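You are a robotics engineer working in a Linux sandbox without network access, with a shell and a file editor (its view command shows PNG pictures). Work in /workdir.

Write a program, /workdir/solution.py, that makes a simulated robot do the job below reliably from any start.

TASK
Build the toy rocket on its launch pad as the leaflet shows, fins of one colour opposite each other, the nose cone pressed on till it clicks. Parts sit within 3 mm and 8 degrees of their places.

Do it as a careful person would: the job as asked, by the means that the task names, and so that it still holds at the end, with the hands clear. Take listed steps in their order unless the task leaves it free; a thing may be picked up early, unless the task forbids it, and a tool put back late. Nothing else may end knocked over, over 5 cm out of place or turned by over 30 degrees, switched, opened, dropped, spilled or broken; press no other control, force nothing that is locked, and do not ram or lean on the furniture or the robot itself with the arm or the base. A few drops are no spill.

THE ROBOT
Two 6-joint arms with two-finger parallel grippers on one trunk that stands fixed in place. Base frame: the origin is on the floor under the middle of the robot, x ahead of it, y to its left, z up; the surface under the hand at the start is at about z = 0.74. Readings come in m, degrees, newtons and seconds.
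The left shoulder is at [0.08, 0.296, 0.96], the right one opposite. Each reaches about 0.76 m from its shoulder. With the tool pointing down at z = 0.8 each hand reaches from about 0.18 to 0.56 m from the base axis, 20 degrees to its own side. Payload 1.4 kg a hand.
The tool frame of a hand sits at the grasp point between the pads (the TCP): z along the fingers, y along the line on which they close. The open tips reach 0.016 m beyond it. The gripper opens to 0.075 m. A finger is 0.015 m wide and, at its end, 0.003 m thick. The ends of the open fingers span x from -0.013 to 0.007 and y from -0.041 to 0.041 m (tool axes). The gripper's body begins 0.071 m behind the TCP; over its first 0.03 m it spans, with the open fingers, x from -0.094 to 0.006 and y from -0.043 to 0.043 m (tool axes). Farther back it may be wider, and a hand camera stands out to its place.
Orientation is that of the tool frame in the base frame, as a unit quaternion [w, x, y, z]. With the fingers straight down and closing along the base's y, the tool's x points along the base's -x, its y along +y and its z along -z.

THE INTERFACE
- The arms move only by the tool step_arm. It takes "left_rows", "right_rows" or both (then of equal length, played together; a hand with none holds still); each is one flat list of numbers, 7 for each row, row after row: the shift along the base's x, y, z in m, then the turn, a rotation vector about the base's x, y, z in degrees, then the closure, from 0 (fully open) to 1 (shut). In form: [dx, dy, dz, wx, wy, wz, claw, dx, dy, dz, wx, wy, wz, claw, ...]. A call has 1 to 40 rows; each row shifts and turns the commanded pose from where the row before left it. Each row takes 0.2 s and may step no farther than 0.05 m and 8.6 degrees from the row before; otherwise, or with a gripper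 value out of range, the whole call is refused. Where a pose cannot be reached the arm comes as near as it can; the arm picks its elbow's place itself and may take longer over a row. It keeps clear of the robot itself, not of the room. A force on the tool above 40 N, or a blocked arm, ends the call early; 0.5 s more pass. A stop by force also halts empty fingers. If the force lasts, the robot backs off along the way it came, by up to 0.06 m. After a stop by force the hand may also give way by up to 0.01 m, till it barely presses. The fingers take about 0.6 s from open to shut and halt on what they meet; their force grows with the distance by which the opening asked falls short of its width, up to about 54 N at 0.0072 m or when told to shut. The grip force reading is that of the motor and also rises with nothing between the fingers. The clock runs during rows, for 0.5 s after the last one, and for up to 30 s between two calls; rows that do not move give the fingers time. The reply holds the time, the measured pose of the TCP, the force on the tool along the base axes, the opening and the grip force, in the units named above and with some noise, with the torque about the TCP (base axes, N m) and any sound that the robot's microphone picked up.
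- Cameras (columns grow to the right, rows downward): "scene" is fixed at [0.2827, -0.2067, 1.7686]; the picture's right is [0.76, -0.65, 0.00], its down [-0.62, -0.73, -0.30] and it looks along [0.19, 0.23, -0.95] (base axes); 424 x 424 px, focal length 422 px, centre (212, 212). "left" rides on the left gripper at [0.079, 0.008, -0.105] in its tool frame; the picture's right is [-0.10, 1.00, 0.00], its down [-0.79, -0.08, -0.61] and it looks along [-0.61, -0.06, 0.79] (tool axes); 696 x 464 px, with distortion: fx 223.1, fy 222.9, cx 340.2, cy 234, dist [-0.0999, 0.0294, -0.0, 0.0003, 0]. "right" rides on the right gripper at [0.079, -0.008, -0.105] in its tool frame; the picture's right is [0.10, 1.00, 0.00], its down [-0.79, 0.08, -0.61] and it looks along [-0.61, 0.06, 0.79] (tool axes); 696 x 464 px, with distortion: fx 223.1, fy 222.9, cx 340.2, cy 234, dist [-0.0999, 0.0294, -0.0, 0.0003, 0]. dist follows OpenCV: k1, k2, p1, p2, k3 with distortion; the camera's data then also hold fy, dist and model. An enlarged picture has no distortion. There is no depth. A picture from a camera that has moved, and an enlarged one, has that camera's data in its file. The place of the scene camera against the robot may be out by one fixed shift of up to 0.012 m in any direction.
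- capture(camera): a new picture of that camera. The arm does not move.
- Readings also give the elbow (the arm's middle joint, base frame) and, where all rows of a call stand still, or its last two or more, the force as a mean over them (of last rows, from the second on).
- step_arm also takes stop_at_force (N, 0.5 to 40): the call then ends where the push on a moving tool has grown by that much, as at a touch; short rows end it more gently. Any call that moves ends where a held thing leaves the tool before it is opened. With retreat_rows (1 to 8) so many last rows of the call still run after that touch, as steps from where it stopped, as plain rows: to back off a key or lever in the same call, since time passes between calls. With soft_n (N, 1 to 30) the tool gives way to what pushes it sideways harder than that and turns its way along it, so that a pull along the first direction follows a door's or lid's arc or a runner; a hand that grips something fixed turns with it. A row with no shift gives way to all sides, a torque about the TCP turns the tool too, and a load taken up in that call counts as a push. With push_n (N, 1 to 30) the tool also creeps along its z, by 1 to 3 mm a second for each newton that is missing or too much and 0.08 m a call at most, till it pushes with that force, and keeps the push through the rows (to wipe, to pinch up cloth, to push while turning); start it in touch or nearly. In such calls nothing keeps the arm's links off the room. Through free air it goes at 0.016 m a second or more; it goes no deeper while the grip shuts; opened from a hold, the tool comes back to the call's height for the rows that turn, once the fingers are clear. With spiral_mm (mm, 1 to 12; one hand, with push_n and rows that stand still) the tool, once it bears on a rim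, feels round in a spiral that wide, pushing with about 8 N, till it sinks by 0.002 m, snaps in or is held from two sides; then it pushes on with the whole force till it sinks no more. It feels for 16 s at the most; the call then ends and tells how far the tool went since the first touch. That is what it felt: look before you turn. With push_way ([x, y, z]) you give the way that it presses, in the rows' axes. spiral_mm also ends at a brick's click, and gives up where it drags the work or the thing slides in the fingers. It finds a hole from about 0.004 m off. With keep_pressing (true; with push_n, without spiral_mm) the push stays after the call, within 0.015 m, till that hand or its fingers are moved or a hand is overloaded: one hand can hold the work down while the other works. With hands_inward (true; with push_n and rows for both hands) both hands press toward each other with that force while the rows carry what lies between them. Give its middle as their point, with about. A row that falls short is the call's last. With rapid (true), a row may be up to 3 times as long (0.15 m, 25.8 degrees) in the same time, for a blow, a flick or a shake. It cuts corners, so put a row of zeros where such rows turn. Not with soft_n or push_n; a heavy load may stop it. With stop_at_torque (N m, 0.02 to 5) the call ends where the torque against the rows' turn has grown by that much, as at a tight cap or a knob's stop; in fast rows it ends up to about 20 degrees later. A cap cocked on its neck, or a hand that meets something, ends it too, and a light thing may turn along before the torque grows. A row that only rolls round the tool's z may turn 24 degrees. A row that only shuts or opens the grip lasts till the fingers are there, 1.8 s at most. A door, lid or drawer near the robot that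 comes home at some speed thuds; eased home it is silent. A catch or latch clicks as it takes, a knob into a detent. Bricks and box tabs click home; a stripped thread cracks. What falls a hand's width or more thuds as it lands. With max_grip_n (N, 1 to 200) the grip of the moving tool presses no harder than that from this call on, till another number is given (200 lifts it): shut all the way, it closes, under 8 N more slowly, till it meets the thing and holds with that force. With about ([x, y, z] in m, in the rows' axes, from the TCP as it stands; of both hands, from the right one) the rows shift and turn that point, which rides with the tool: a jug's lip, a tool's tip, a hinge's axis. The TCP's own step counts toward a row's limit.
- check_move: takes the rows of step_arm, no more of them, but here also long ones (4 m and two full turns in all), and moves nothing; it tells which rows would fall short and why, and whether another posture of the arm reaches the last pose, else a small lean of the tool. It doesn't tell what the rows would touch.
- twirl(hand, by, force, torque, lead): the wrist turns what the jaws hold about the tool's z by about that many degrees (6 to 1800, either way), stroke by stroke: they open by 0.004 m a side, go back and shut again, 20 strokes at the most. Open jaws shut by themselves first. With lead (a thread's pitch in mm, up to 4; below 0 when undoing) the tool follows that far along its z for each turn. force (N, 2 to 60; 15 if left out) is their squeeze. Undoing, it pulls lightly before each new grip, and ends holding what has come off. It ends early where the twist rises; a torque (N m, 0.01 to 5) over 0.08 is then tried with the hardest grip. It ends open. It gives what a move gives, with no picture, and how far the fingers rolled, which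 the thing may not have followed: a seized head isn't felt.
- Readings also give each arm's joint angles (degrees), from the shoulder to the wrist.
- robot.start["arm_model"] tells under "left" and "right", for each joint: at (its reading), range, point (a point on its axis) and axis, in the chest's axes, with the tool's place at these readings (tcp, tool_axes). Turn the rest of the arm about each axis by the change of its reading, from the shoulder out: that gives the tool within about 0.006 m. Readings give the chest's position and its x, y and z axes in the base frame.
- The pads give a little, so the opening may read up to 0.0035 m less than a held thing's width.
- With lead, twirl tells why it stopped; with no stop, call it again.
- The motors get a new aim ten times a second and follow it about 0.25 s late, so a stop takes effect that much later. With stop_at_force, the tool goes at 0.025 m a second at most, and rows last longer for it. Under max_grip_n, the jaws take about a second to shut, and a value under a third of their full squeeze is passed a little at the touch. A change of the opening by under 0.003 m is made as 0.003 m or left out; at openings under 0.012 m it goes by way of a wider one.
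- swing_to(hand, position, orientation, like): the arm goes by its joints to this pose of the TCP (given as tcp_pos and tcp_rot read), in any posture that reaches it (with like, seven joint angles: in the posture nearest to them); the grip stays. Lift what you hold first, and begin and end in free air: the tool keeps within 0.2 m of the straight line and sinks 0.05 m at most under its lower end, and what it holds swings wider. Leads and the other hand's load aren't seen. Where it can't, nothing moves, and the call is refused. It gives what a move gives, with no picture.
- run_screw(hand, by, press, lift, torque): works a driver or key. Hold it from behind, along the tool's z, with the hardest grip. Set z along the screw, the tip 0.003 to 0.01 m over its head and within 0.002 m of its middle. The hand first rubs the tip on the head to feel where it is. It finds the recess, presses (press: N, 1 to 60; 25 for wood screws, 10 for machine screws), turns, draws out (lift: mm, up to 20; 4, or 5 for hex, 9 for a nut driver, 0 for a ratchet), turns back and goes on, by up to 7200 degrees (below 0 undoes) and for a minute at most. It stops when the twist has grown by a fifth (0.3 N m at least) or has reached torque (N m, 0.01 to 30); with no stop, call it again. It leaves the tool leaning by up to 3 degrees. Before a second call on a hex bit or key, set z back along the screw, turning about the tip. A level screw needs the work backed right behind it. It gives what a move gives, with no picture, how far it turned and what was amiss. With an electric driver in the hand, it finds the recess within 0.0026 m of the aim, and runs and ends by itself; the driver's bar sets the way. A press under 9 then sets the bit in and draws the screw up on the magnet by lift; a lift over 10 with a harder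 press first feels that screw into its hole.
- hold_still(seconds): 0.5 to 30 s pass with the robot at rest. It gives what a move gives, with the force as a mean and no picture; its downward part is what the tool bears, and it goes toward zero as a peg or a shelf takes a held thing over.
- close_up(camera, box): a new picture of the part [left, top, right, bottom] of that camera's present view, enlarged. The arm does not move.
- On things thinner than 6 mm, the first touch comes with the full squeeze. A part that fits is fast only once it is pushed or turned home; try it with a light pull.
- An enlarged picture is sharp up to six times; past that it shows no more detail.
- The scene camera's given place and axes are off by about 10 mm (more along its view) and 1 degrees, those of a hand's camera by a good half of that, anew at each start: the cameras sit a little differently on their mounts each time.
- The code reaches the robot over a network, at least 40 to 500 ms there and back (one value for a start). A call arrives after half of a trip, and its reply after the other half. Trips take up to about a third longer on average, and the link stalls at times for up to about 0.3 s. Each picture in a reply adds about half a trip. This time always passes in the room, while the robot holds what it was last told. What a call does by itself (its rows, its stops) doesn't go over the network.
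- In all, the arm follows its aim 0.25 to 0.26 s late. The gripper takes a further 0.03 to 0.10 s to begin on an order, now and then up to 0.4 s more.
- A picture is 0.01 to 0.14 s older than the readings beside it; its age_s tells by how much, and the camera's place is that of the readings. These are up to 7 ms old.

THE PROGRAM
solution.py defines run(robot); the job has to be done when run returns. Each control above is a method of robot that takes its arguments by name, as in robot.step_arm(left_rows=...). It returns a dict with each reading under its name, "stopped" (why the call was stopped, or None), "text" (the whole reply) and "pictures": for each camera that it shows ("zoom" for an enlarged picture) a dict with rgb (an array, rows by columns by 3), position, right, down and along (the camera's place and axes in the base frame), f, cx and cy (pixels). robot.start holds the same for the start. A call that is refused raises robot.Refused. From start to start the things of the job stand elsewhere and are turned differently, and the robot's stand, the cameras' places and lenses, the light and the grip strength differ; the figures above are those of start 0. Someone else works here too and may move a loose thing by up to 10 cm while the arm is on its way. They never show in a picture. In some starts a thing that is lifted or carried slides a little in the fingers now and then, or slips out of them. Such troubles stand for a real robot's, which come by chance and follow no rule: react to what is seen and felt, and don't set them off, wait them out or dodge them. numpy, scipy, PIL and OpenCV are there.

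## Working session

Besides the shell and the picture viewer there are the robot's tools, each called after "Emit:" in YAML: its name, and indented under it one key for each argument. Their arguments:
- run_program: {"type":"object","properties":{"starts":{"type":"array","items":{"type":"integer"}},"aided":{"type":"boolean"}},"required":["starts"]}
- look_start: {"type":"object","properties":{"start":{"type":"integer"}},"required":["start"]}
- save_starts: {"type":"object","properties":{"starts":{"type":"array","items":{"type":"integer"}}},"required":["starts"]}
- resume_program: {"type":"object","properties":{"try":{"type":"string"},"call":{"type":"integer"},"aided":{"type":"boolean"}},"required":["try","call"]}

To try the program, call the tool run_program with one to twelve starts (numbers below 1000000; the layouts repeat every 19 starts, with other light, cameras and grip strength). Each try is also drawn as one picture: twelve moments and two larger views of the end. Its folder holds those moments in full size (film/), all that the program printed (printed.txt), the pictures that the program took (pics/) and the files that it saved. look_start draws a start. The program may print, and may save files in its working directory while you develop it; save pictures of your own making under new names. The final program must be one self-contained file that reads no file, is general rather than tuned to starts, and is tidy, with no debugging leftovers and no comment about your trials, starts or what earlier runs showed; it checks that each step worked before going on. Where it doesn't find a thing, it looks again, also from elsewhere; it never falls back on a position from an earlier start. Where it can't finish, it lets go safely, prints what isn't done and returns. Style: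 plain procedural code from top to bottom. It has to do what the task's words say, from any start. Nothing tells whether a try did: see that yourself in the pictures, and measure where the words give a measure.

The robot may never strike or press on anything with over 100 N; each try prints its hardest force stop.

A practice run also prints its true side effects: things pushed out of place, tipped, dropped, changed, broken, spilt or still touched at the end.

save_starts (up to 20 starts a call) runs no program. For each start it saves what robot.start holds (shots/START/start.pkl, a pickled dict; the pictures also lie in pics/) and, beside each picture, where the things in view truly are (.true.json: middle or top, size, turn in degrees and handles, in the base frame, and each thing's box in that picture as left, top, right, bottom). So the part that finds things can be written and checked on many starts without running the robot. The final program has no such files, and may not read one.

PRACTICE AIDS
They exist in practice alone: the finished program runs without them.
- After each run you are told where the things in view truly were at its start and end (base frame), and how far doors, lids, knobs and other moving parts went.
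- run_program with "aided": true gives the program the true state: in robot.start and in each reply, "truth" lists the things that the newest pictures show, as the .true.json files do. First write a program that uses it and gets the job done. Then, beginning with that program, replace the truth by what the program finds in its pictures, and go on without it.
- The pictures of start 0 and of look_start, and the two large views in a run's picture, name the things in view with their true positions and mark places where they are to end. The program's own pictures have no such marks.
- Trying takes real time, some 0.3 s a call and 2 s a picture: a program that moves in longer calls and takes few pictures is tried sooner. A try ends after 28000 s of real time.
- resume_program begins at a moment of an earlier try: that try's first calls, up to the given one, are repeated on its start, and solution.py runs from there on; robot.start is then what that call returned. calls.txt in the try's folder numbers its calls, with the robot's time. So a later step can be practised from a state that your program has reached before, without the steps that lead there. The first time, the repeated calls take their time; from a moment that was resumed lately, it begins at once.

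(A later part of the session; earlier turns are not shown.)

```bash
cd /workdir/dev && cat p4_look.py p5_survey.py
```

```text
from p3_room import *


# ---------------------------------------------------------------- pictures and calibration

def camera_of(arm, q):
    return tool_pose(arm, q) @ pose(turn(arm["errors"][9:]), arm["errors"][6:9]) @ arm["mount"]


def photograph(arm, point=None, extent=0.14):
    """An enlarged picture of so many metres round the point; without a point, the whole view."""
    lens = arm["lens"]
    full = np.array(lens["rgb"].shape[1::-1])
    middle, half = full / 2, full / 2
    if point is not None:
        p = apply(inv(camera_of(arm, arm["q"])), point)
        xy = p[:2] / max(p[2], 0.02)
        bulge = np.polyval([lens["dist"][1], lens["dist"][0], 1], min(xy @ xy, 3))
        half = half / np.clip(full[1] * size(p) / extent / lens["f"], 1, 6)
        middle = np.clip([lens["cx"], lens["cy"]] + lens["f"] * xy * bulge, half, full - half)
    box = [int(round(x)) for x in (*(middle - half), *(middle + half))]
    picture = arm["robot"].close_up(camera=arm["side"], box=box)["pictures"]["zoom"]
    arm["q"] = past_backlash(arm, solve_chain(arm, camera_pose(picture) @ inv(arm["told_mount"]), arm["q"]))
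    return dict(rgb=cv2.GaussianBlur(picture["rgb"].astype(np.float32), (0, 0), 0.8), maps={}, f=picture["f"],
                c=np.array([picture["cx"], picture["cy"]]) - 0.5, arm=arm, q=arm["q"], T=camera_of(arm, arm["q"]))


def find_fingers(arm):
    """Learns from the fingers in its picture how the camera sits on the hand."""
    view = photograph(arm, apply(tool_pose(arm), [0.005, 0, 0.008]), 0.095)
    view["rgb"] *= 40 / max(np.percentile(view["rgb"].max(2), 10), 5)
    view["T"] = arm["told_mount"]
    way = view["T"][:3, 2]
    guesses = [pose(p=way * depth) for depth in np.linspace(-0.021, 0.021, 11)]
    T, score = locate(view, fingers_shape(arm["width"]), guesses, 0.0119, (0.004, 0.15))
    note("fingers", arm["side"], score, T[:3, 3] * 1e3, turn_vector(T[:3, :3]) / DEG)  # DEV
    if score > arm["mount_score"]:
        arm["mount"], arm["mount_score"] = inv(T) @ arm["told_mount"], score


def sighting_terms(room, shape, sighting):
    """Where one sighting puts the thing, how that changes with the calibration, and how sure it is."""
    arm, q, seen, score = sighting
    camera = camera_of(arm, q)
    T = camera @ seen
    centre = apply(T, shape["middle"])
    tool, J, _ = chain(arm, q + arm["errors"][:6])
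    R, zero = tool[:3, :3], np.zeros((3, 3))
    J = np.hstack([J, np.block([[R, zero], [zero, R]])])
    J[:3] += np.cross(J[3:].T, centre - tool[:3, 3]).T
    rates = np.zeros((6, 25))
    first = 12 * (arm is room["arms"][1])
    rates[:, first:first + 12] = J
    way = centre - camera[:3, 3]
    place = 0.0007 ** 2 * np.eye(3) + 0.01 ** 2 * np.outer(way, way)
    slant = (shape["wobble"] * DEG) ** 2 * (np.eye(3) + 1e6 * shape["round"] * np.outer(T[:3, 2], T[:3, 2]))
    return T, rates, np.linalg.inv(np.block([[place, zero], [zero, slant]])) * (0.05 + ramp(score, 0.55, 0.8))


def carry_along(room):
    """Parts that are mounted go where the part under them goes."""
    for thing in room["things"].values():
        base = thing["on"] and room["things"][thing["on"][0]]
        if base and base["T"] is not None and not thing["sightings"]:
            thing["T"] = base["T"] @ thing["on"][1]


def calibrate(room):
    """Sets the errors of both arms' joints and cameras, and the board's height, so that all
    sightings of one thing agree and standing things stand level on the board."""
    arms = room["arms"]
    spread = np.array(([2.5 * DEG] * 6 + [0.0005] * 3 + [0.6 * DEG] * 3) * 2 + [0.004])
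    for _ in range(4):
        x = np.r_[arms[0]["errors"], arms[1]["errors"], room["floor"] - BOARD]
        H, pull = np.diag(spread ** -2), -x / spread ** 2
        for shape, raised, sightings in room["series"]:
            terms = [sighting_terms(room, shape, s) for s in sightings]
            last = terms[-1][0]
            if tilt(last) < 12 and shape["stands"]:
                level = pose(turn_onto(last[:3, 2], UP) @ last[:3, :3], [*last[:2, 3], room["floor"] + raised])
                rates = np.zeros((6, 25))
                rates[2, 24] = 1
                terms.append((level, rates, np.diag([0, 0, 0.0005 ** -2, (0.15 * DEG) ** -2, (0.15 * DEG) ** -2, 0])))
            offsets = np.array([np.r_[apply(T, shape["middle"]), np.cross(last[:3, 2], T[:3, 2]) if shape["round"]
                                      else gap(last, T)[3:]] for T, _, _ in terms])
            rates, trust = (np.array([term[k] for term in terms]) for k in (1, 2))
            offsets -= offsets[len(sightings) - 1]
            sure = trust
            for _ in range(3):
                mean = np.linalg.solve(sure.sum(0), np.einsum("nij,nj->i", sure, offsets))
                miss = np.einsum("ni,nij,nj->n", offsets - mean, trust, offsets - mean)
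                sure = trust / (1 + miss / room["leeway"])[:, None, None]
            rates = rates - np.linalg.solve(sure.sum(0), (sure @ rates).sum(0))
            H += np.einsum("nia,nij,njb->ab", rates, sure, rates, optimize=True)
            pull -= np.einsum("nia,nij,nj->a", rates, sure, offsets - mean)
        x += np.linalg.solve(H, pull)
        arms[0]["errors"], arms[1]["errors"], room["floor"] = x[:12], x[12:24], BOARD + x[24]
    for thing in room["things"].values():
        if thing["sightings"]:
            arm, q, seen, _ = thing["sightings"][-1]
            thing["T"] = camera_of(arm, q) @ seen
    carry_along(room)


def nearest_alike(shape, T, other):
    """Of the poses that look like T, the one that is turned most like the other."""
    angle = heading(T[:3, :3].T @ turn_onto(other[:3, 2], T[:3, 2]) @ other[:3, 0])
    return T @ pose(rz(angle - (wrapped(angle, 360 / shape["folds"]) if shape["folds"] else 0)))


def riders_of(room, thing):
    """All that is mounted on the thing, or on its riders."""
    first = [other for other in room["things"].values() if other["on"] and room["things"][other["on"][0]] is thing]
    return first + [rider for other in first for rider in riders_of(room, other)]


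def record(room, thing, view, T, score):
    """Takes note that the view shows the thing at this pose."""
    shape = thing["shape"]
    if thing["T"] is not None:
        T = nearest_alike(shape, T, thing["T"])
        way = gap(thing["T"], T)
        if size(way[:3]) > room["stray"] or (not shape["round"] and size(way[3:]) > 15 * DEG):
            note("moved", way[:3] * 1e3, way[3:] / DEG)  # DEV
            thing["sightings"] = []
    if not thing["sightings"]:
        room["series"].append((shape, thing["raised"], thing["sightings"]))
    thing["sightings"].append((view["arm"], view["q"], inv(view["T"]) @ T, score))
    for rider in riders_of(room, thing):
        rider["sightings"] = []
    calibrate(room)
    view["T"] = camera_of(view["arm"], view["q"])


def hiders_of(room, name):
    """The shapes that may hide parts of the named thing."""
    thing = room["things"][name]
    hiders = [(fingers_shape(round(arm["width"], 3)), tool_pose(arm)) for arm in room["arms"]]
    if thing["T"] is not None:
        hiders += [(other["shape"], other["T"]) for other in room["things"].values()
                   if other is not thing and other["T"] is not None and size(other["T"][:3, 3] - thing["T"][:3, 3]) < 0.13
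                   and not (name == "holder" and in_holder(other))]
    return hiders


def middle_of(thing):
    return apply(thing["T"], thing["shape"]["middle"])


def is_fin(thing):
    return "fin" in thing["shape"]


def in_holder(thing):
    return bool(thing["on"]) and thing["on"][0] == "holder"


def appearance(room, name):
    """The named thing's shape. The holder is seen together with its fins."""
    cargo = [(fin_shape("yellow or blue"), fin["on"][1]) for fin in room["things"].values() if name == "holder" and in_holder(fin)]
    return dict(room["things"][name]["shape"], cargo=cargo)


def foot_of(shape, T):
    return apply(T, shape["skin"])[:, 2].min()


def sight(room, view, name, guess, limit=0.012):
    """Where the view shows the named thing, near the guess, and how well."""
    shape, hiders, fits = appearance(room, name), hiders_of(room, name), []
    for angle in (0, 45, 15, -15, 30, -30) if shape["folds"] == 4 else (0,):
        T, _ = locate(view, shape, [guess @ pose(rz(angle))], limit, (limit, 3), hiders)
        fits.append(refit(view, shape, T, (limit, 3), hiders))
        if fits[-1][1] > 0.8:
            break
    T, score = max(fits, key=lambda f: f[1])
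    T = nearest_alike(shape, T, guess)
    shown(view, shape, T, score, hiders)  # DEV
    note("  sight", name, view["arm"]["side"], np.array([f[1] for f in fits]), gap(guess, T) / [MM, MM, MM, DEG, DEG, DEG])  # DEV
    return T, score


def spot(room, arm, name, limit=0.012, beside=None):
    """Looks for the thing where it is thought to be, from where the arm is. Gives the view,
    which also takes in the thing beside it."""
    thing, other = room["things"][name], room["things"][beside or name]
    extent = min(0.165, 2.2 * (thing["shape"]["reach"] + limit)) + 0.8 * size(middle_of(other) - middle_of(thing))
    view = photograph(arm, (middle_of(thing) + middle_of(other)) / 2, extent)
    T, score = sight(room, view, name, thing["T"], limit)
    if score < GOOD:
        raise Trouble("the %s is not where it was" % name)
    record(room, thing, view, T, score)
    return view


def stands_proud(room, view, name):
    """How far the view shows a mounted part above its place; infinite if it doesn't show it there."""
    thing, hiders = room["things"][name], hiders_of(room, name)
    T, score = max((refit(view, thing["shape"], thing["T"] @ pose(p=height * UP), (0.0005, 0.7), hiders, (5, 4, 3))
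                    for height in np.arange(0, 0.025, 0.0015)), key=lambda f: f[1])
    shown(view, thing["shape"], T, score, hiders)  # DEV
    note("  proud", name, score, gap(thing["T"], T) / [MM, MM, MM, DEG, DEG, DEG])  # DEV
    return (inv(thing["T"]) @ T)[2, 3] if score > 0.42 else np.inf


def resting_poses(room, shape, view, uv):
    """The ways in which the shape may rest with its coloured mark at this pixel."""
    for slant, yaws in shape["rests"]:
        for yaw in yaws:
            T = pose(rz(yaw) @ slant)
            mark = apply(T, shape["mark"])
            yield shifted(T, on_level(view, uv, room["floor"] + mark[2] - foot_of(shape, T)) - mark)


def blobs(room, view, paint):
    """The middle pixels of the patches of this paint that may be parts on the table, nearest first."""
    mask = cv2.dilate((paint_share(view["rgb"], paint) > 0.5).astype(np.uint8), np.ones((5, 5)))
    _, _, boxes, middles = cv2.connectedComponentsWithStats(mask)
    patches = []
    for box, uv in zip(boxes[1:], middles[1:]):
        point = on_level(view, uv, room["floor"] + 0.025)
        width = max(box[2:4] - 4) * apply(inv(view["T"]), point)[2] / view["f"]
        if 0.018 < width < 0.22 and box[4] > 60 and 0.17 < point[0] < 0.72 and abs(point[1]) < 0.65:
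            patches.append((point[0], uv))
    return [uv for _, uv in sorted(patches, key=lambda patch: patch[0])]


def on_level(view, uv, height):
    eye, way = view["T"][:3, 3], ray(view, uv)
    return eye + way * (height - eye[2]) / min(way[2], -1e-3)


def covers(view, thing, uv):
    outline_ = cv2.convexHull(project(view, apply(thing["T"], thing["shape"]["skin"])).astype(np.float32))
    return cv2.pointPolygonTest(outline_, (float(uv[0]), float(uv[1])), True) > -4


def laden(room, name):
    """The named thing's appearance, with its edges hidden where parts are mounted on it."""
    thing, shape = room["things"][name], appearance(room, name)
    solids = [planes @ inv(rider["T"]) @ thing["T"] for rider in riders_of(room, thing) if not in_holder(rider)
              for planes in rider["shape"]["solids"]]
    return dict(shape, solids=shape["solids"] + solids)


def search(room, arm, names):
    """Looks over the arm's whole view for the named things. Gives those that it has found."""
    wide, things, found = photograph(arm), room["things"], []
    room["wide"].append(wide)
    fingers = [(fingers_shape(round(a["width"], 3)), tool_pose(a)) for a in room["arms"]]
    for paint in dict.fromkeys(things[name]["shape"]["sign"] for name in names):
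        patches, zooms = blobs(room, wide, paint), 0
        while patches and zooms < 4:
            wanted = [name for name in names if name not in found and things[name]["shape"]["sign"] == paint]
            if not wanted:
                break
            wide["T"] = camera_of(arm, wide["q"])
            known = {name: thing for name, thing in things.items() if thing["T"] is not None}
            uv = patches.pop(np.argmin([sum(covers(wide, thing, uv) * (-3 if name in wanted else 1)
                                            for name, thing in known.items()) for uv in patches]))
            if any(covers(wide, known[name], uv) for name in found):
                continue
            point = on_level(wide, uv, room["floor"] + 0.025)
            view, fits = photograph(arm, point, 0.035 + 2.2 * max(things[name]["shape"]["reach"] for name in wanted)), []
            zooms += 1
            for name in wanted:
                shape = laden(room, name)
                guesses = list(resting_poses(room, shape, view, project(view, point)))
                T, _ = locate(view, shape, guesses + [things[name]["T"]] * (name in known), 0.04, (0.03, 5), fingers, keep=4)
                T, score = refit(view, shape, T, (0.03, 5), fingers, (7, 5, 4, 3))
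                shown(view, shape, T, score)  # DEV
                note("search", name, arm["side"], point, score, T[:3, 3], tilt(T), foot_of(shape, T))  # DEV
                twin = any(other != name and thing["shape"]["paint"] == shape["paint"] and is_fin(thing)
                           and size(middle_of(thing) - apply(T, shape["middle"])) < 0.02 for other, thing in known.items())
                if score > 0.55 and abs(foot_of(shape, T) - room["floor"]) < room["stray"] + 0.01 and not twin:
                    fits.append((score, name, T))
            if fits:
                score, name, T = max(fits, key=lambda f: f[0])
                record(room, things[name], view, T, score)
                found.append(name)
    return found


def viewing_pose(arm, point, yaw, lean, distance, above=22):
    """The tool's pose from which its camera sees the point, so many degrees above the picture's middle."""
    R = hand_turn(yaw, lean)
    way = R @ arm["mount"][:3, :3] @ rx(above) @ UP
    return pose(R, point - distance * way - R @ arm["mount"][:3, 3])


def look_from(room, arm, point, yaw, lean, distance):
    """Takes the camera to look at the point, from as near to this heading, lean and distance as it can."""
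    options = [(abs(dy) / 15 + abs(dl) / 10 + dd / 0.03, viewing_pose(arm, point, yaw + dy, lean + dl, distance + dd))
               for dy in (0, -12, 12, -25, 25, -45, 45) for dl in (0, -8, 8, -16, 16, -28) for dd in (0, 0.02, 0.04, 0.07, 0.11)]
    for cost, T in sorted(options, key=lambda option: option[0]):
        q = posture(arm, T)
        if q is not None and clearance(room, arm, q, load=load_of(room, arm)) > 0.02:
            note("look from", arm["side"], cost)  # DEV
            return travel(room, arm, T)
    raise Trouble("no place to look from")
from p4_look import *


# ---------------------------------------------------------------- finding the parts

FINS = ["first yellow fin", "second yellow fin", "first blue fin", "second blue fin"]
HOLDER_PLACES = [pose(rz(180), [0.024, y, 0.004]) for y in (0.054, 0.018, -0.018, -0.054)]


def new_thing(shape, on=None):
    """on: the part that it is mounted on and its pose there; raised: its height over the board."""
    return dict(shape=shape, T=None, sightings=[], on=on, raised=0.0)


def new_room(robot):
    things = dict(pad=new_thing(pad_shape()), hub=new_thing(hub_shape()), holder=new_thing(holder_shape()),
                  tube=new_thing(tube_shape()), cone=new_thing(cone_shape()))
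    things.update({name: new_thing(fin_shape(name.split()[1]), ("holder", place)) for name, place in zip(FINS, HOLDER_PLACES)})
    return dict(arms=[new_arm(robot, "left"), new_arm(robot, "right")], things=things, floor=BOARD, far=0.62,
                series=[], wide=[], stray=0.07, leeway=400, doubt=0, dice=np.random.default_rng(0))


def lookouts(arm):
    """Poses from which the hand's camera looks over the table."""
    s = side_of(arm)
    places = [(0.27, 0.17, 1.03, -25, 20), (0.27, 0.36, 1.02, 5, 26), (0.33, 0.16, 0.98, -75, 14), (0.36, 0.12, 1.0, -5, 30),
              (0.24, 0.22, 0.96, -30, 0), (0.4, 0.3, 1.02, -60, 35), (0.3, 0.42, 1.0, 40, 20)]
    return [pose(hand_turn(s * yaw, lean), [x, s * y, z]) for x, y, z, yaw, lean in places]


def look_round(room, names, again=((), ())):
    """Searches for the named things from one lookout after another. From its first three,
    each arm also looks at those listed for it, even when they have been found."""
    missing = list(names)
    for numbers in ((0, 1, 2), (3, 4, 5, 6)):
        for arm, own in zip(room["arms"], again):
            for number in numbers:
                wanted = list(dict.fromkeys(missing + list(own) * (number < 3)))
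                if wanted:
                    travel(room, arm, lookouts(arm)[number])
                    if arm["mount_score"] < 0.65 and not arm["holds"]:
                        find_fingers(arm)
                    found = search(room, arm, wanted)
                    missing = [name for name in missing if name not in found]
            go_home(room, arm)
    if missing:
        raise Trouble("can't find the " + " or the ".join(missing))


def survey(room):
    """Finds all parts that are not in the hands. The first time, it also calibrates the arms by them."""
    things = room["things"]
    for arm in sorted(room["arms"], key=lambda arm: -side_of(arm) * tool_pose(arm)[1, 3]):
        go_home(room, arm)
    for thing in things.values():
        thing["sightings"] = []
    names = [name for name, thing in things.items() if not (thing["on"] or is_fin(thing) or holding(room, name))]
    if "board" in room:
        look_round(room, names)
    else:
        look_round(room, names, (names, ["hub", "holder", "pad"]))
        room["stray"], room["leeway"] = 0.02, 20
        calibrate(room)
        room["board"] = board_outline(room)
        note("board", room["board"].min(0), room["board"].max(0))  # DEV
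    room["wide"] = []
    room["far"] = 0.02 + max(room["board"][:, 0].max(), *(apply(t["T"], t["shape"]["skin"])[:, 0].max() for t in loose_things(room)))
    versus(room)  # DEV


def board_outline(room):
    """The corners of the green board."""
    grid = np.stack(np.meshgrid(np.arange(0.1, 0.75, 0.004), np.arange(-0.6, 0.6, 0.004), [room["floor"]]), -1)[:, :, 0]
    votes = 0
    for view in room["wide"]:
        view["T"] = camera_of(view["arm"], view["q"])
        uv = project(view, grid).astype(np.float32)
        votes = votes + cv2.remap(paint_share(view["rgb"], "green").astype(np.float32), uv[..., 0], uv[..., 1], cv2.INTER_LINEAR)
    green = cv2.morphologyEx((votes > 1.2).astype(np.uint8), cv2.MORPH_OPEN, np.ones((5, 5)))
    _, labels, boxes, _ = cv2.connectedComponentsWithStats(green)
    points = grid[labels == 1 + boxes[1:, 4].argmax()][:, :2]
    return cv2.boxPoints(cv2.minAreaRect(points.astype(np.float32)))


def find_fins(room):
    """Looks which fin stands in each place of the holder, and searches the table for the rest."""
    arm, things, holder = room["arms"][1], room["things"], room["things"]["holder"]
    names, places = [name for name in FINS if name not in rocket_parts(room) and not holding(room, name)], list(HOLDER_PLACES)
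    for aside in (45, -40):
        if not names:
            return
        go_home(room, room["arms"][0])
        look_from(room, arm, middle_of(holder) + 0.015 * UP, aside, 10, 0.22)
        view = spot(room, arm, "holder", 0.02)
        for place in list(places):
            hiders = [(holder["shape"], holder["T"])]
            hiders += [(fin_shape("blue"), holder["T"] @ other) for other in HOLDER_PLACES if other is not place]
            fits = [(locate(view, things[name]["shape"], [holder["T"] @ place], 0.006, (0.002, 2), hiders)[1], name) for name in names]
            score, name = max(fits, key=lambda f: f[0], default=(0, None))
            note("fin", name, np.array([f[0] for f in fits]))  # DEV
            if score > 0.45:
                things[name].update(on=("holder", place), sightings=[])
                names, places = [n for n in names if n != name], [p for p in places if p is not place]
        for name in names:
            things[name].update(on=None, T=None, sightings=[])
        carry_along(room)
    if names:
        go_home(room, arm)
        look_round(room, names)
```

```bash
cd /workdir/dev && cat p6_grip.py
```

```text
from p5_survey import *


# ---------------------------------------------------------------- choosing a grip
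# A grip is the tool's pose in the axes of the thing. Grips are offered as (cost, arm, grip), and the places
# where a thing may end by a function of the arm and the grip that gives (cost, pose of the thing).

def backed(T, distance):
    """The tool's pose drawn back from T, half way between straight up and along its fingers."""
    way = UP - T[:3, 2]
    return shifted(T, distance * unit(way - T[:3, 1] * (way @ T[:3, 1])))


def upright(point, yaw=0):
    return pose(rz(yaw), point)


def width_between(shape, grip):
    """How wide the shape is where the pads meet it."""
    probes = block((-4, 0, 4), np.arange(-40, 40, 0.4), (-4, 2, 8, 14)) * MM
    points = apply(grip, probes)
    inside = np.any([(points @ planes[:, :3].T + planes[:, 3]).max(1) < 0.0002 for planes in shape["solids"]], axis=0)
    return np.ptp(probes[inside, 1]) if inside.any() else 0.0


def opening_for(width):
    return min(0.075, 0.017 + 1.35 * width)


def strain(room, arm, goal, opening, but, floor=None):
    """How unfit a pose is: infinite if out of reach, and growing as the room round the arm gets tight."""
    q = posture(arm, goal)
    if q is None:
        return np.inf
    free = clearance(room, arm, q, opening, None, but, floor, alone=True)
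    return 3 * ramp(joint_room(arm, q), 15, 3) ** 2 + max(0, 0.02 - free) / 0.005 + 20 * (free < 0.004)


def floor_for(room, thing, T):
    """How low the fingers may go to grip the thing at this pose. For a flat fin they touch the board."""
    return min(room["floor"], foot_of(thing["shape"], T)) - 0.012 * (is_fin(thing) and tilt(T) > 45)


def best_target(room, arm, name, grip, targets, bound=np.inf):
    """The target that suits this grip best, with its cost."""
    thing, best = room["things"][name], (bound, None)
    opening = opening_for(width_between(thing["shape"], grip))
    for cost, target in sorted(targets(arm, grip), key=lambda t: t[0]):
        for goal in (target @ grip, shifted(target @ grip, 0.025 * UP), backed(target @ grip, 0.04)):
            if cost < best[0]:
                cost += strain(room, arm, goal, opening, [name, *rocket_parts(room)], floor_for(room, thing, target)) / 2
        best = min(best, (cost, target), key=lambda b: b[0])
    return best


def plan_grip(room, name, grips, targets=None):
    """The best of the grips for both taking the thing and bringing it to one of its targets.
    After a failure, chance has a say, so that another way is tried."""
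    thing, best = room["things"][name], (np.inf, None, None)
    grips = [(cost + room["doubt"] * room["dice"].random(), arm, grip) for cost, arm, grip in grips]
    for cost, arm, grip in sorted(grips, key=lambda g: g[0]):
        for back in (0, 0.025, 0.06):
            if cost < best[0]:
                cost += strain(room, arm, backed(thing["T"] @ grip, back), opening_for(width_between(thing["shape"], grip)),
                               [name], floor_for(room, thing, thing["T"])) / (1 + (back > 0))
        if targets and cost < best[0]:
            extra, target = best_target(room, arm, name, grip, targets, best[0] - cost)
            cost += np.inf if target is None else extra
        best = min(best, (cost, arm, grip), key=lambda b: b[0])
    note("plan", name, best[0], *([best[1]["side"], (thing["T"] @ best[2])[:3, 2], best[2][:3, 3] * 1e3] if best[1] else []))  # DEV
    return best


def top_grips(room, name, height, leans, cost=0):
    """Grips across a round, standing thing from above."""
    T = room["things"][name]["T"]
    level = turn_onto(T[:3, 2], UP * np.sign(T[2, 2])) @ T[:3, :3]
    return [(cost + abs(aside) / 30 + abs(lean - leans[0]) / 20, arm,
             pose(level.T @ hand_turn(bearing(arm, T[:3, 3]) + aside, lean), [0, 0, height]))
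            for arm in room["arms"] for aside in (0, -20, 20, -40, 40, -65, 65, -90, 90) for lean in leans]


def side_grips(room, name, height):
    """Grips across a round thing that lies on its side."""
    T = room["things"][name]["T"]
    return [(abs(lean) / 60 + abs(roll) / 8, arm,
             inv(T) @ pose(hand_turn(heading(T[:3, 2]) + flip, lean) @ rx(roll), apply(T, height * UP)) @ pose(p=[0, 0, -0.004 - abs(roll) / 3000]))
            for arm in room["arms"] for flip in (0, 180) for lean in (-30, -22, -12, 0, 12, 25, 35, 45) for roll in (0, -18, 18)]


def rail_grips(room):
    """Grips across the rails of the standing hub."""
    T = room["things"]["hub"]["T"]
    return [(abs(wrapped(heading(T[:3, 0]) + yaw - bearing(arm, T[:3, 3]))) / 50 + abs(lean - 25) / 20, arm,
             pose(hand_turn(yaw, lean), [0, 0, 0.04])) for arm in room["arms"] for yaw in (0, 90, 180, 270) for lean in (25, 15, 35, 5, -5, -15)]


def face_grips(room):
    """The right hand's grips on a fin's faces, which leave its root free."""
    return [(abs(lean - 35) / 10, room["arms"][1], pose(hand_turn(180, lean), [x, 0, 0.032]))
            for lean, x in ((35, 0.0245), (25, 0.0265), (45, 0.0235), (17, 0.029), (10, 0.031))]


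def edge_grips(room, name):
    """Grips on the root and the tip of a fin that lies flat."""
    T = room["things"][name]["T"]
    return [(abs(lean) / 10, arm, inv(T) @ pose(hand_turn(heading(T[:3, 2]) + flip, lean), apply(T, [0.022, 0, 0.008]) + 0.011 * UP))
            for arm in room["arms"] for flip in (0, 180) for lean in (0, 10, -10)]


def grips_for(room, name):
    """The ways to take the named part as it stands or lies."""
    thing = room["things"][name]
    slant = tilt(thing["T"])
    if is_fin(thing):
        return face_grips(room) if slant < 45 else edge_grips(room, name)
    if slant > 140:
        return top_grips(room, name, 0.02, (45, 55, -30))
    if slant > 45:
        return side_grips(room, name, dict(pad=0.05, hub=0.036, tube=0.068, cone=0.027)[name])
    if name == "hub":
        return rail_grips(room) + top_grips(room, name, 0.067, (20, 5, -10, -22), 2)
    return top_grips(room, name, *dict(pad=(0.062, (30, 20, 40, 50)), tube=(0.078, (28, 20, 36, 10)), cone=(0.03, (25, 15, 35, 45)))[name])


def spun_targets(T, step=15, centre=None, lean=100):
    """Targets for a thing that may end at this pose, or turned by so many steps about the vertical.
    The best are those where the hand faces away from its shoulder and doesn't lean far."""
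    centre = T[:3, 3] if centre is None else centre
    options = [turned(T, rz(yaw), centre) for yaw in range(0, 360, step)]
    return lambda arm, grip: [(abs(wrapped(heading((option @ grip)[:3, 1]) - 90 - bearing(arm, centre))) / 40
                               + max(0, 115 - tilt(option @ grip)) / 10, option) for option in options if tilt(option @ grip) > 180 - lean]


def free_place(room, name, radius, near):
    """A place on the board for the named thing, near the given one and clear of the others."""
    best, others = (np.inf,), loose_things(room, [name])
    for x in np.arange(0.28, 0.5, 0.01):
        for y in np.arange(-0.2, 0.3, 0.01):
            cost = size((np.array([x, y]) - near) * [1 + (x < 0.365) + (x > 0.445), 1])
            if cost < best[0]:
                ball = np.array([[x, y, room["floor"] + z, radius] for z in (0.002, 0.02, 0.04)])
                gaps = np.array([distance_to(thing, ball) for thing in others])
                inside = cv2.pointPolygonTest(room["board"], (x, y), True) - radius
                cost += 1.5 * np.sum((0.04 - gaps).clip(0)) + 10 * np.sum((0.015 - gaps).clip(0)) + 5 * max(0, 0.003 - inside)
                best = min(best, (cost, x, y))
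    note("free place", name, np.array(best))  # DEV
    return np.array([best[1], best[2], room["floor"]])


def handy_targets(room, name):
    """Targets on a free part of the board from where the thing is easily taken: standing if that can
    be done, or else lying with its head away from the arm."""
    thing = room["things"][name]
    shape = thing["shape"]
    site = free_place(room, name, max(0.04, 0.056 * (name == "pad")), (0.37, -0.15 if thing["T"][1, 3] < -0.1 and not is_fin(thing) else 0.2))

    def targets(arm, grip):
        spin = (heading(grip[:3, 1]) + 90) * shape["round"]
        poses = [pose(slant @ rz(flip - spin)) for slant, _ in shape["rests"] if slant[2, 2] > -0.5
                 for flip in ((0, 180) if slant[2, 2] < 0.9 and not is_fin(thing) else (0,))]
        poses = [shifted(T, site - [*apply(T, shape["middle"])[:2], foot_of(shape, T)]) for T in poses]
        return [(cost + (tilt(T) > 45) * ((name != "cone") * 10 + abs(wrapped(heading(option[:3, 2]) - bearing(arm, site))) / 15), option)
                for T in poses for cost, option in spun_targets(T, centre=site, lean=80)(arm, grip)]
    return targets


# ---------------------------------------------------------------- taking and putting down

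def back_off(arm, distance):
    """Draws the hand back, and towards the shoulder if it must."""
    here = tool_pose(arm)
    for drift in (0, 0.3, 0.7):
        goal = shifted(backed(here, distance), drift * distance * unit(arm["points"][1] - here[:3, 3]))
        if tool_line(arm, arm["q"], goal):
            return glide(arm, goal, free=False)


def close_on(room, arm, name, grip, force=30):
    """Brings the open fingers round the thing and shuts them."""
    thing, helper = room["things"][name], other_arm(room, arm)
    width = width_between(thing["shape"], grip)
    if not helper["holds"]:
        go_home(room, helper)
    set_jaws(arm, opening_for(width))
    travel(room, arm, backed(thing["T"] @ grip, 0.06))
    for back in (0.022, 0):
        before = thing["T"]
        if thing["on"] and is_fin(thing):
            proud = stands_proud(room, spot(room, arm, thing["on"][0], beside=name), name)
            if proud == np.inf:
                raise Trouble("the %s is not where it was" % name)
            thing["T"] = thing["T"] @ pose(p=proud * UP * (proud > 0.002))
        else:
            spot(room, arm, name)
        thing["T"] = nearest_alike(thing["shape"], thing["T"], before)
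        settle(arm, backed(thing["T"] @ grip, back), 0.002 if back else 0.0012)
    note("at grip", name, gap(tool_pose(arm), thing["T"] @ grip)[:3] * 1e3)  # DEV
    relax(arm)
    set_jaws(arm, 0, force)
    note("width", arm["width"] * 1e3, "of", width * 1e3, arm["reply"][arm["side"] + "_finger_force"])  # DEV
    if abs(arm["width"] - width + 0.001) > min(0.1 * width + 0.0015, 0.0045):
        set_jaws(arm, opening_for(width))
        back_off(arm, 0.05)
        raise Trouble("the fingers have missed the %s" % name)
    arm["holds"], arm["grip"], thing["sightings"] = name, inv(tool_pose(arm)) @ thing["T"], []


def held_pose(arm):
    return tool_pose(arm) @ arm["grip"]


def carry_to(arm, T):
    return T @ inv(arm["grip"])


def centred(arm, shape, T):
    """The pose nearest to T at which the thing is midway between the fingers and square to them."""
    across, middle = tool_pose(arm)[:3, 1], apply(T, shape["middle"])
    axis = T[:3, np.abs(across @ T[:3, :3]).argmax() if "fin" in shape else 2]
    along = across * (axis @ across)
    T = turned(T, turn_onto(axis, along if "fin" in shape else axis - along), middle)
    return shifted(T, across * ((tool_pose(arm)[:3, 3] - middle) @ across))


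def see_held(room, arm):
    """Looks how the held thing sits in the fingers. It may have slid or swung between them."""
    thing, tool, fits = room["things"][arm["holds"]], tool_pose(arm), []
    thing["T"] = centred(arm, thing["shape"], held_pose(arm))
    view = photograph(arm, middle_of(thing), 2.2 * (thing["shape"]["reach"] + 0.01))
    for angle in (0, 12, -12, 25, -25, 45, -45):
        guess = turned(thing["T"], turn(tool[:3, 1] * angle * DEG), tool[:3, 3])
        fits.append(sight(room, view, arm["holds"], guess, 0.011 if angle == 0 else 0.018))
        if fits[-1][1] > 0.65:
            break
    T, score = max(fits, key=lambda f: f[1])
    if score < 0.45:
        raise Trouble("the %s can't be seen in the fingers" % arm["holds"])
    thing["T"], arm["grip"] = T, inv(tool) @ T


def take(room, name, plan):
    """Picks the thing up as planned. Gives the arm."""
    _, arm, grip = plan
    if arm is None:
        raise Trouble("no hand can take the %s" % name)
    close_on(room, arm, name, grip, 200 if name == "pad" else 30)
    room["things"][name].update(on=None, raised=0.0)
    arm["lift"] = 3.5 * (name == "pad")
    raised = shifted(tool_pose(arm), 0.035 * UP)
    glide(arm, raised if tool_line(arm, arm["q"], raised) else backed(tool_pose(arm), 0.035), 0.007, free=False)
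    see_held(room, arm)
    return arm


def target_for(room, arm, targets):
    """The best target for the held thing, or None if the arm reaches none."""
    cost, target = best_target(room, arm, arm["holds"], inv(arm["grip"]), targets)
    note("target", arm["holds"], cost)  # DEV
    return target


def let_go(room, arm, retreat=0.05):
    thing = room["things"][arm["holds"]]
    arm["lift"] = 0.0
    relax(arm)
    thing["T"], arm["holds"] = held_pose(arm), None
    if thing["on"] and not is_fin(thing):
        base, place = thing["on"]
        thing["on"] = base, upright(place[:3, 3], heading((inv(room["things"][base]["T"]) @ thing["T"])[:3, 0]))
    carry_along(room)
    set_jaws(arm, opening_for(arm["width"]))
    back_off(arm, retreat)


def put_down(room, arm, targets):
    """Sets the held thing on the board at the best of the targets."""
    name, target = arm["holds"], target_for(room, arm, targets)
    if target is None:
        raise Trouble("the %s can't be set down" % name)
    travel(room, arm, carry_to(arm, shifted(target, 0.025 * UP)))
    see_held(room, arm)
    settle(arm, carry_to(arm, shifted(target, 0.008 * UP)), 0.003)
    glide(arm, carry_to(arm, shifted(target, -0.004 * UP)), 0.005, free=False)
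    note("put down", gap(held_pose(arm), target) / [MM, MM, MM, DEG, DEG, DEG])  # DEV
    let_go(room, arm)
    spot(room, arm, name)


def fetch(room, name, targets):
    """Takes the part so that it can be brought to one of the targets. Where no grip serves well for
    that, the part is first set down in a handier way. Gives the arm and the target."""
    for detours in range(4):
        arm = holding(room, name)
        if not arm:
            grips = grips_for(room, name)
            plan = direct = plan_grip(room, name, grips, targets)
            if direct[0] > 6 + 8 * detours:
                detour = plan_grip(room, name, grips, handy_targets(room, name))
                plan = detour if detour[0] + 2 < direct[0] else direct
            arm = take(room, name, plan)
            if plan is not direct:
                put_down(room, arm, handy_targets(room, name))
                continue
        target = target_for(room, arm, targets)
        if target is not None:
            return arm, target
        put_down(room, arm, handy_targets(room, name))
    raise Trouble("the %s can't be brought to its place" % name)


def hand_over(room, name):
    """The left hand holds a fin by its edges. It offers the fin to the right hand, which takes it by its faces."""
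    left, right = room["arms"]
    best = (np.inf,)
    for yaw, lean, roll in block((-100, -70, -40), (25, 45, 65), range(-120, 121, 20)):
        offer = pose(hand_turn(yaw, lean) @ rz(roll), [0.36, 0.02, 0.95])
        burden = strain(room, left, offer, 0.07, []) + strain(room, left, offer @ pose(p=-0.04 * UP), 0.07, [])
        for cost, _, grip in face_grips(room)[:3]:
            goal = offer @ left["grip"] @ grip
            if burden + cost < best[0]:
                cost += burden + strain(room, right, goal, 0.022, []) + strain(room, right, backed(goal, 0.06), 0.022, [])
                best = min(best, (cost, offer, grip), key=lambda b: b[0])
    note("hand over", best[0])  # DEV
    if best[0] > 20:
        return put_down(room, left, handy_targets(room, name))
    go_home(room, right)
    travel(room, left, best[1])
    see_held(room, left)
    close_on(room, right, name, best[2])
    left["holds"] = None
    set_jaws(left, 0.06)
    glide(left, tool_pose(left) @ pose(p=-0.04 * UP), free=False)
    go_home(room, left)
    see_held(room, right)


def fetch_fin(room, name):
    """Gets the fin into the right hand, held by its faces."""
    (left, right), fin = room["arms"], room["things"][name]
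    for _ in range(6):
        if left["holds"]:
            hand_over(room, name)
        elif right["holds"] and right["width"] > 0.02:
            put_down(room, right, handy_targets(room, name))
        elif right["holds"]:
            return
        else:
            grips = [(cost + 5 * (arm is right), arm, grip) for cost, arm, grip in grips_for(room, name)]
            take(room, name, plan_grip(room, name, grips))
    raise Trouble("the %s can't be taken by its faces" % name)
```

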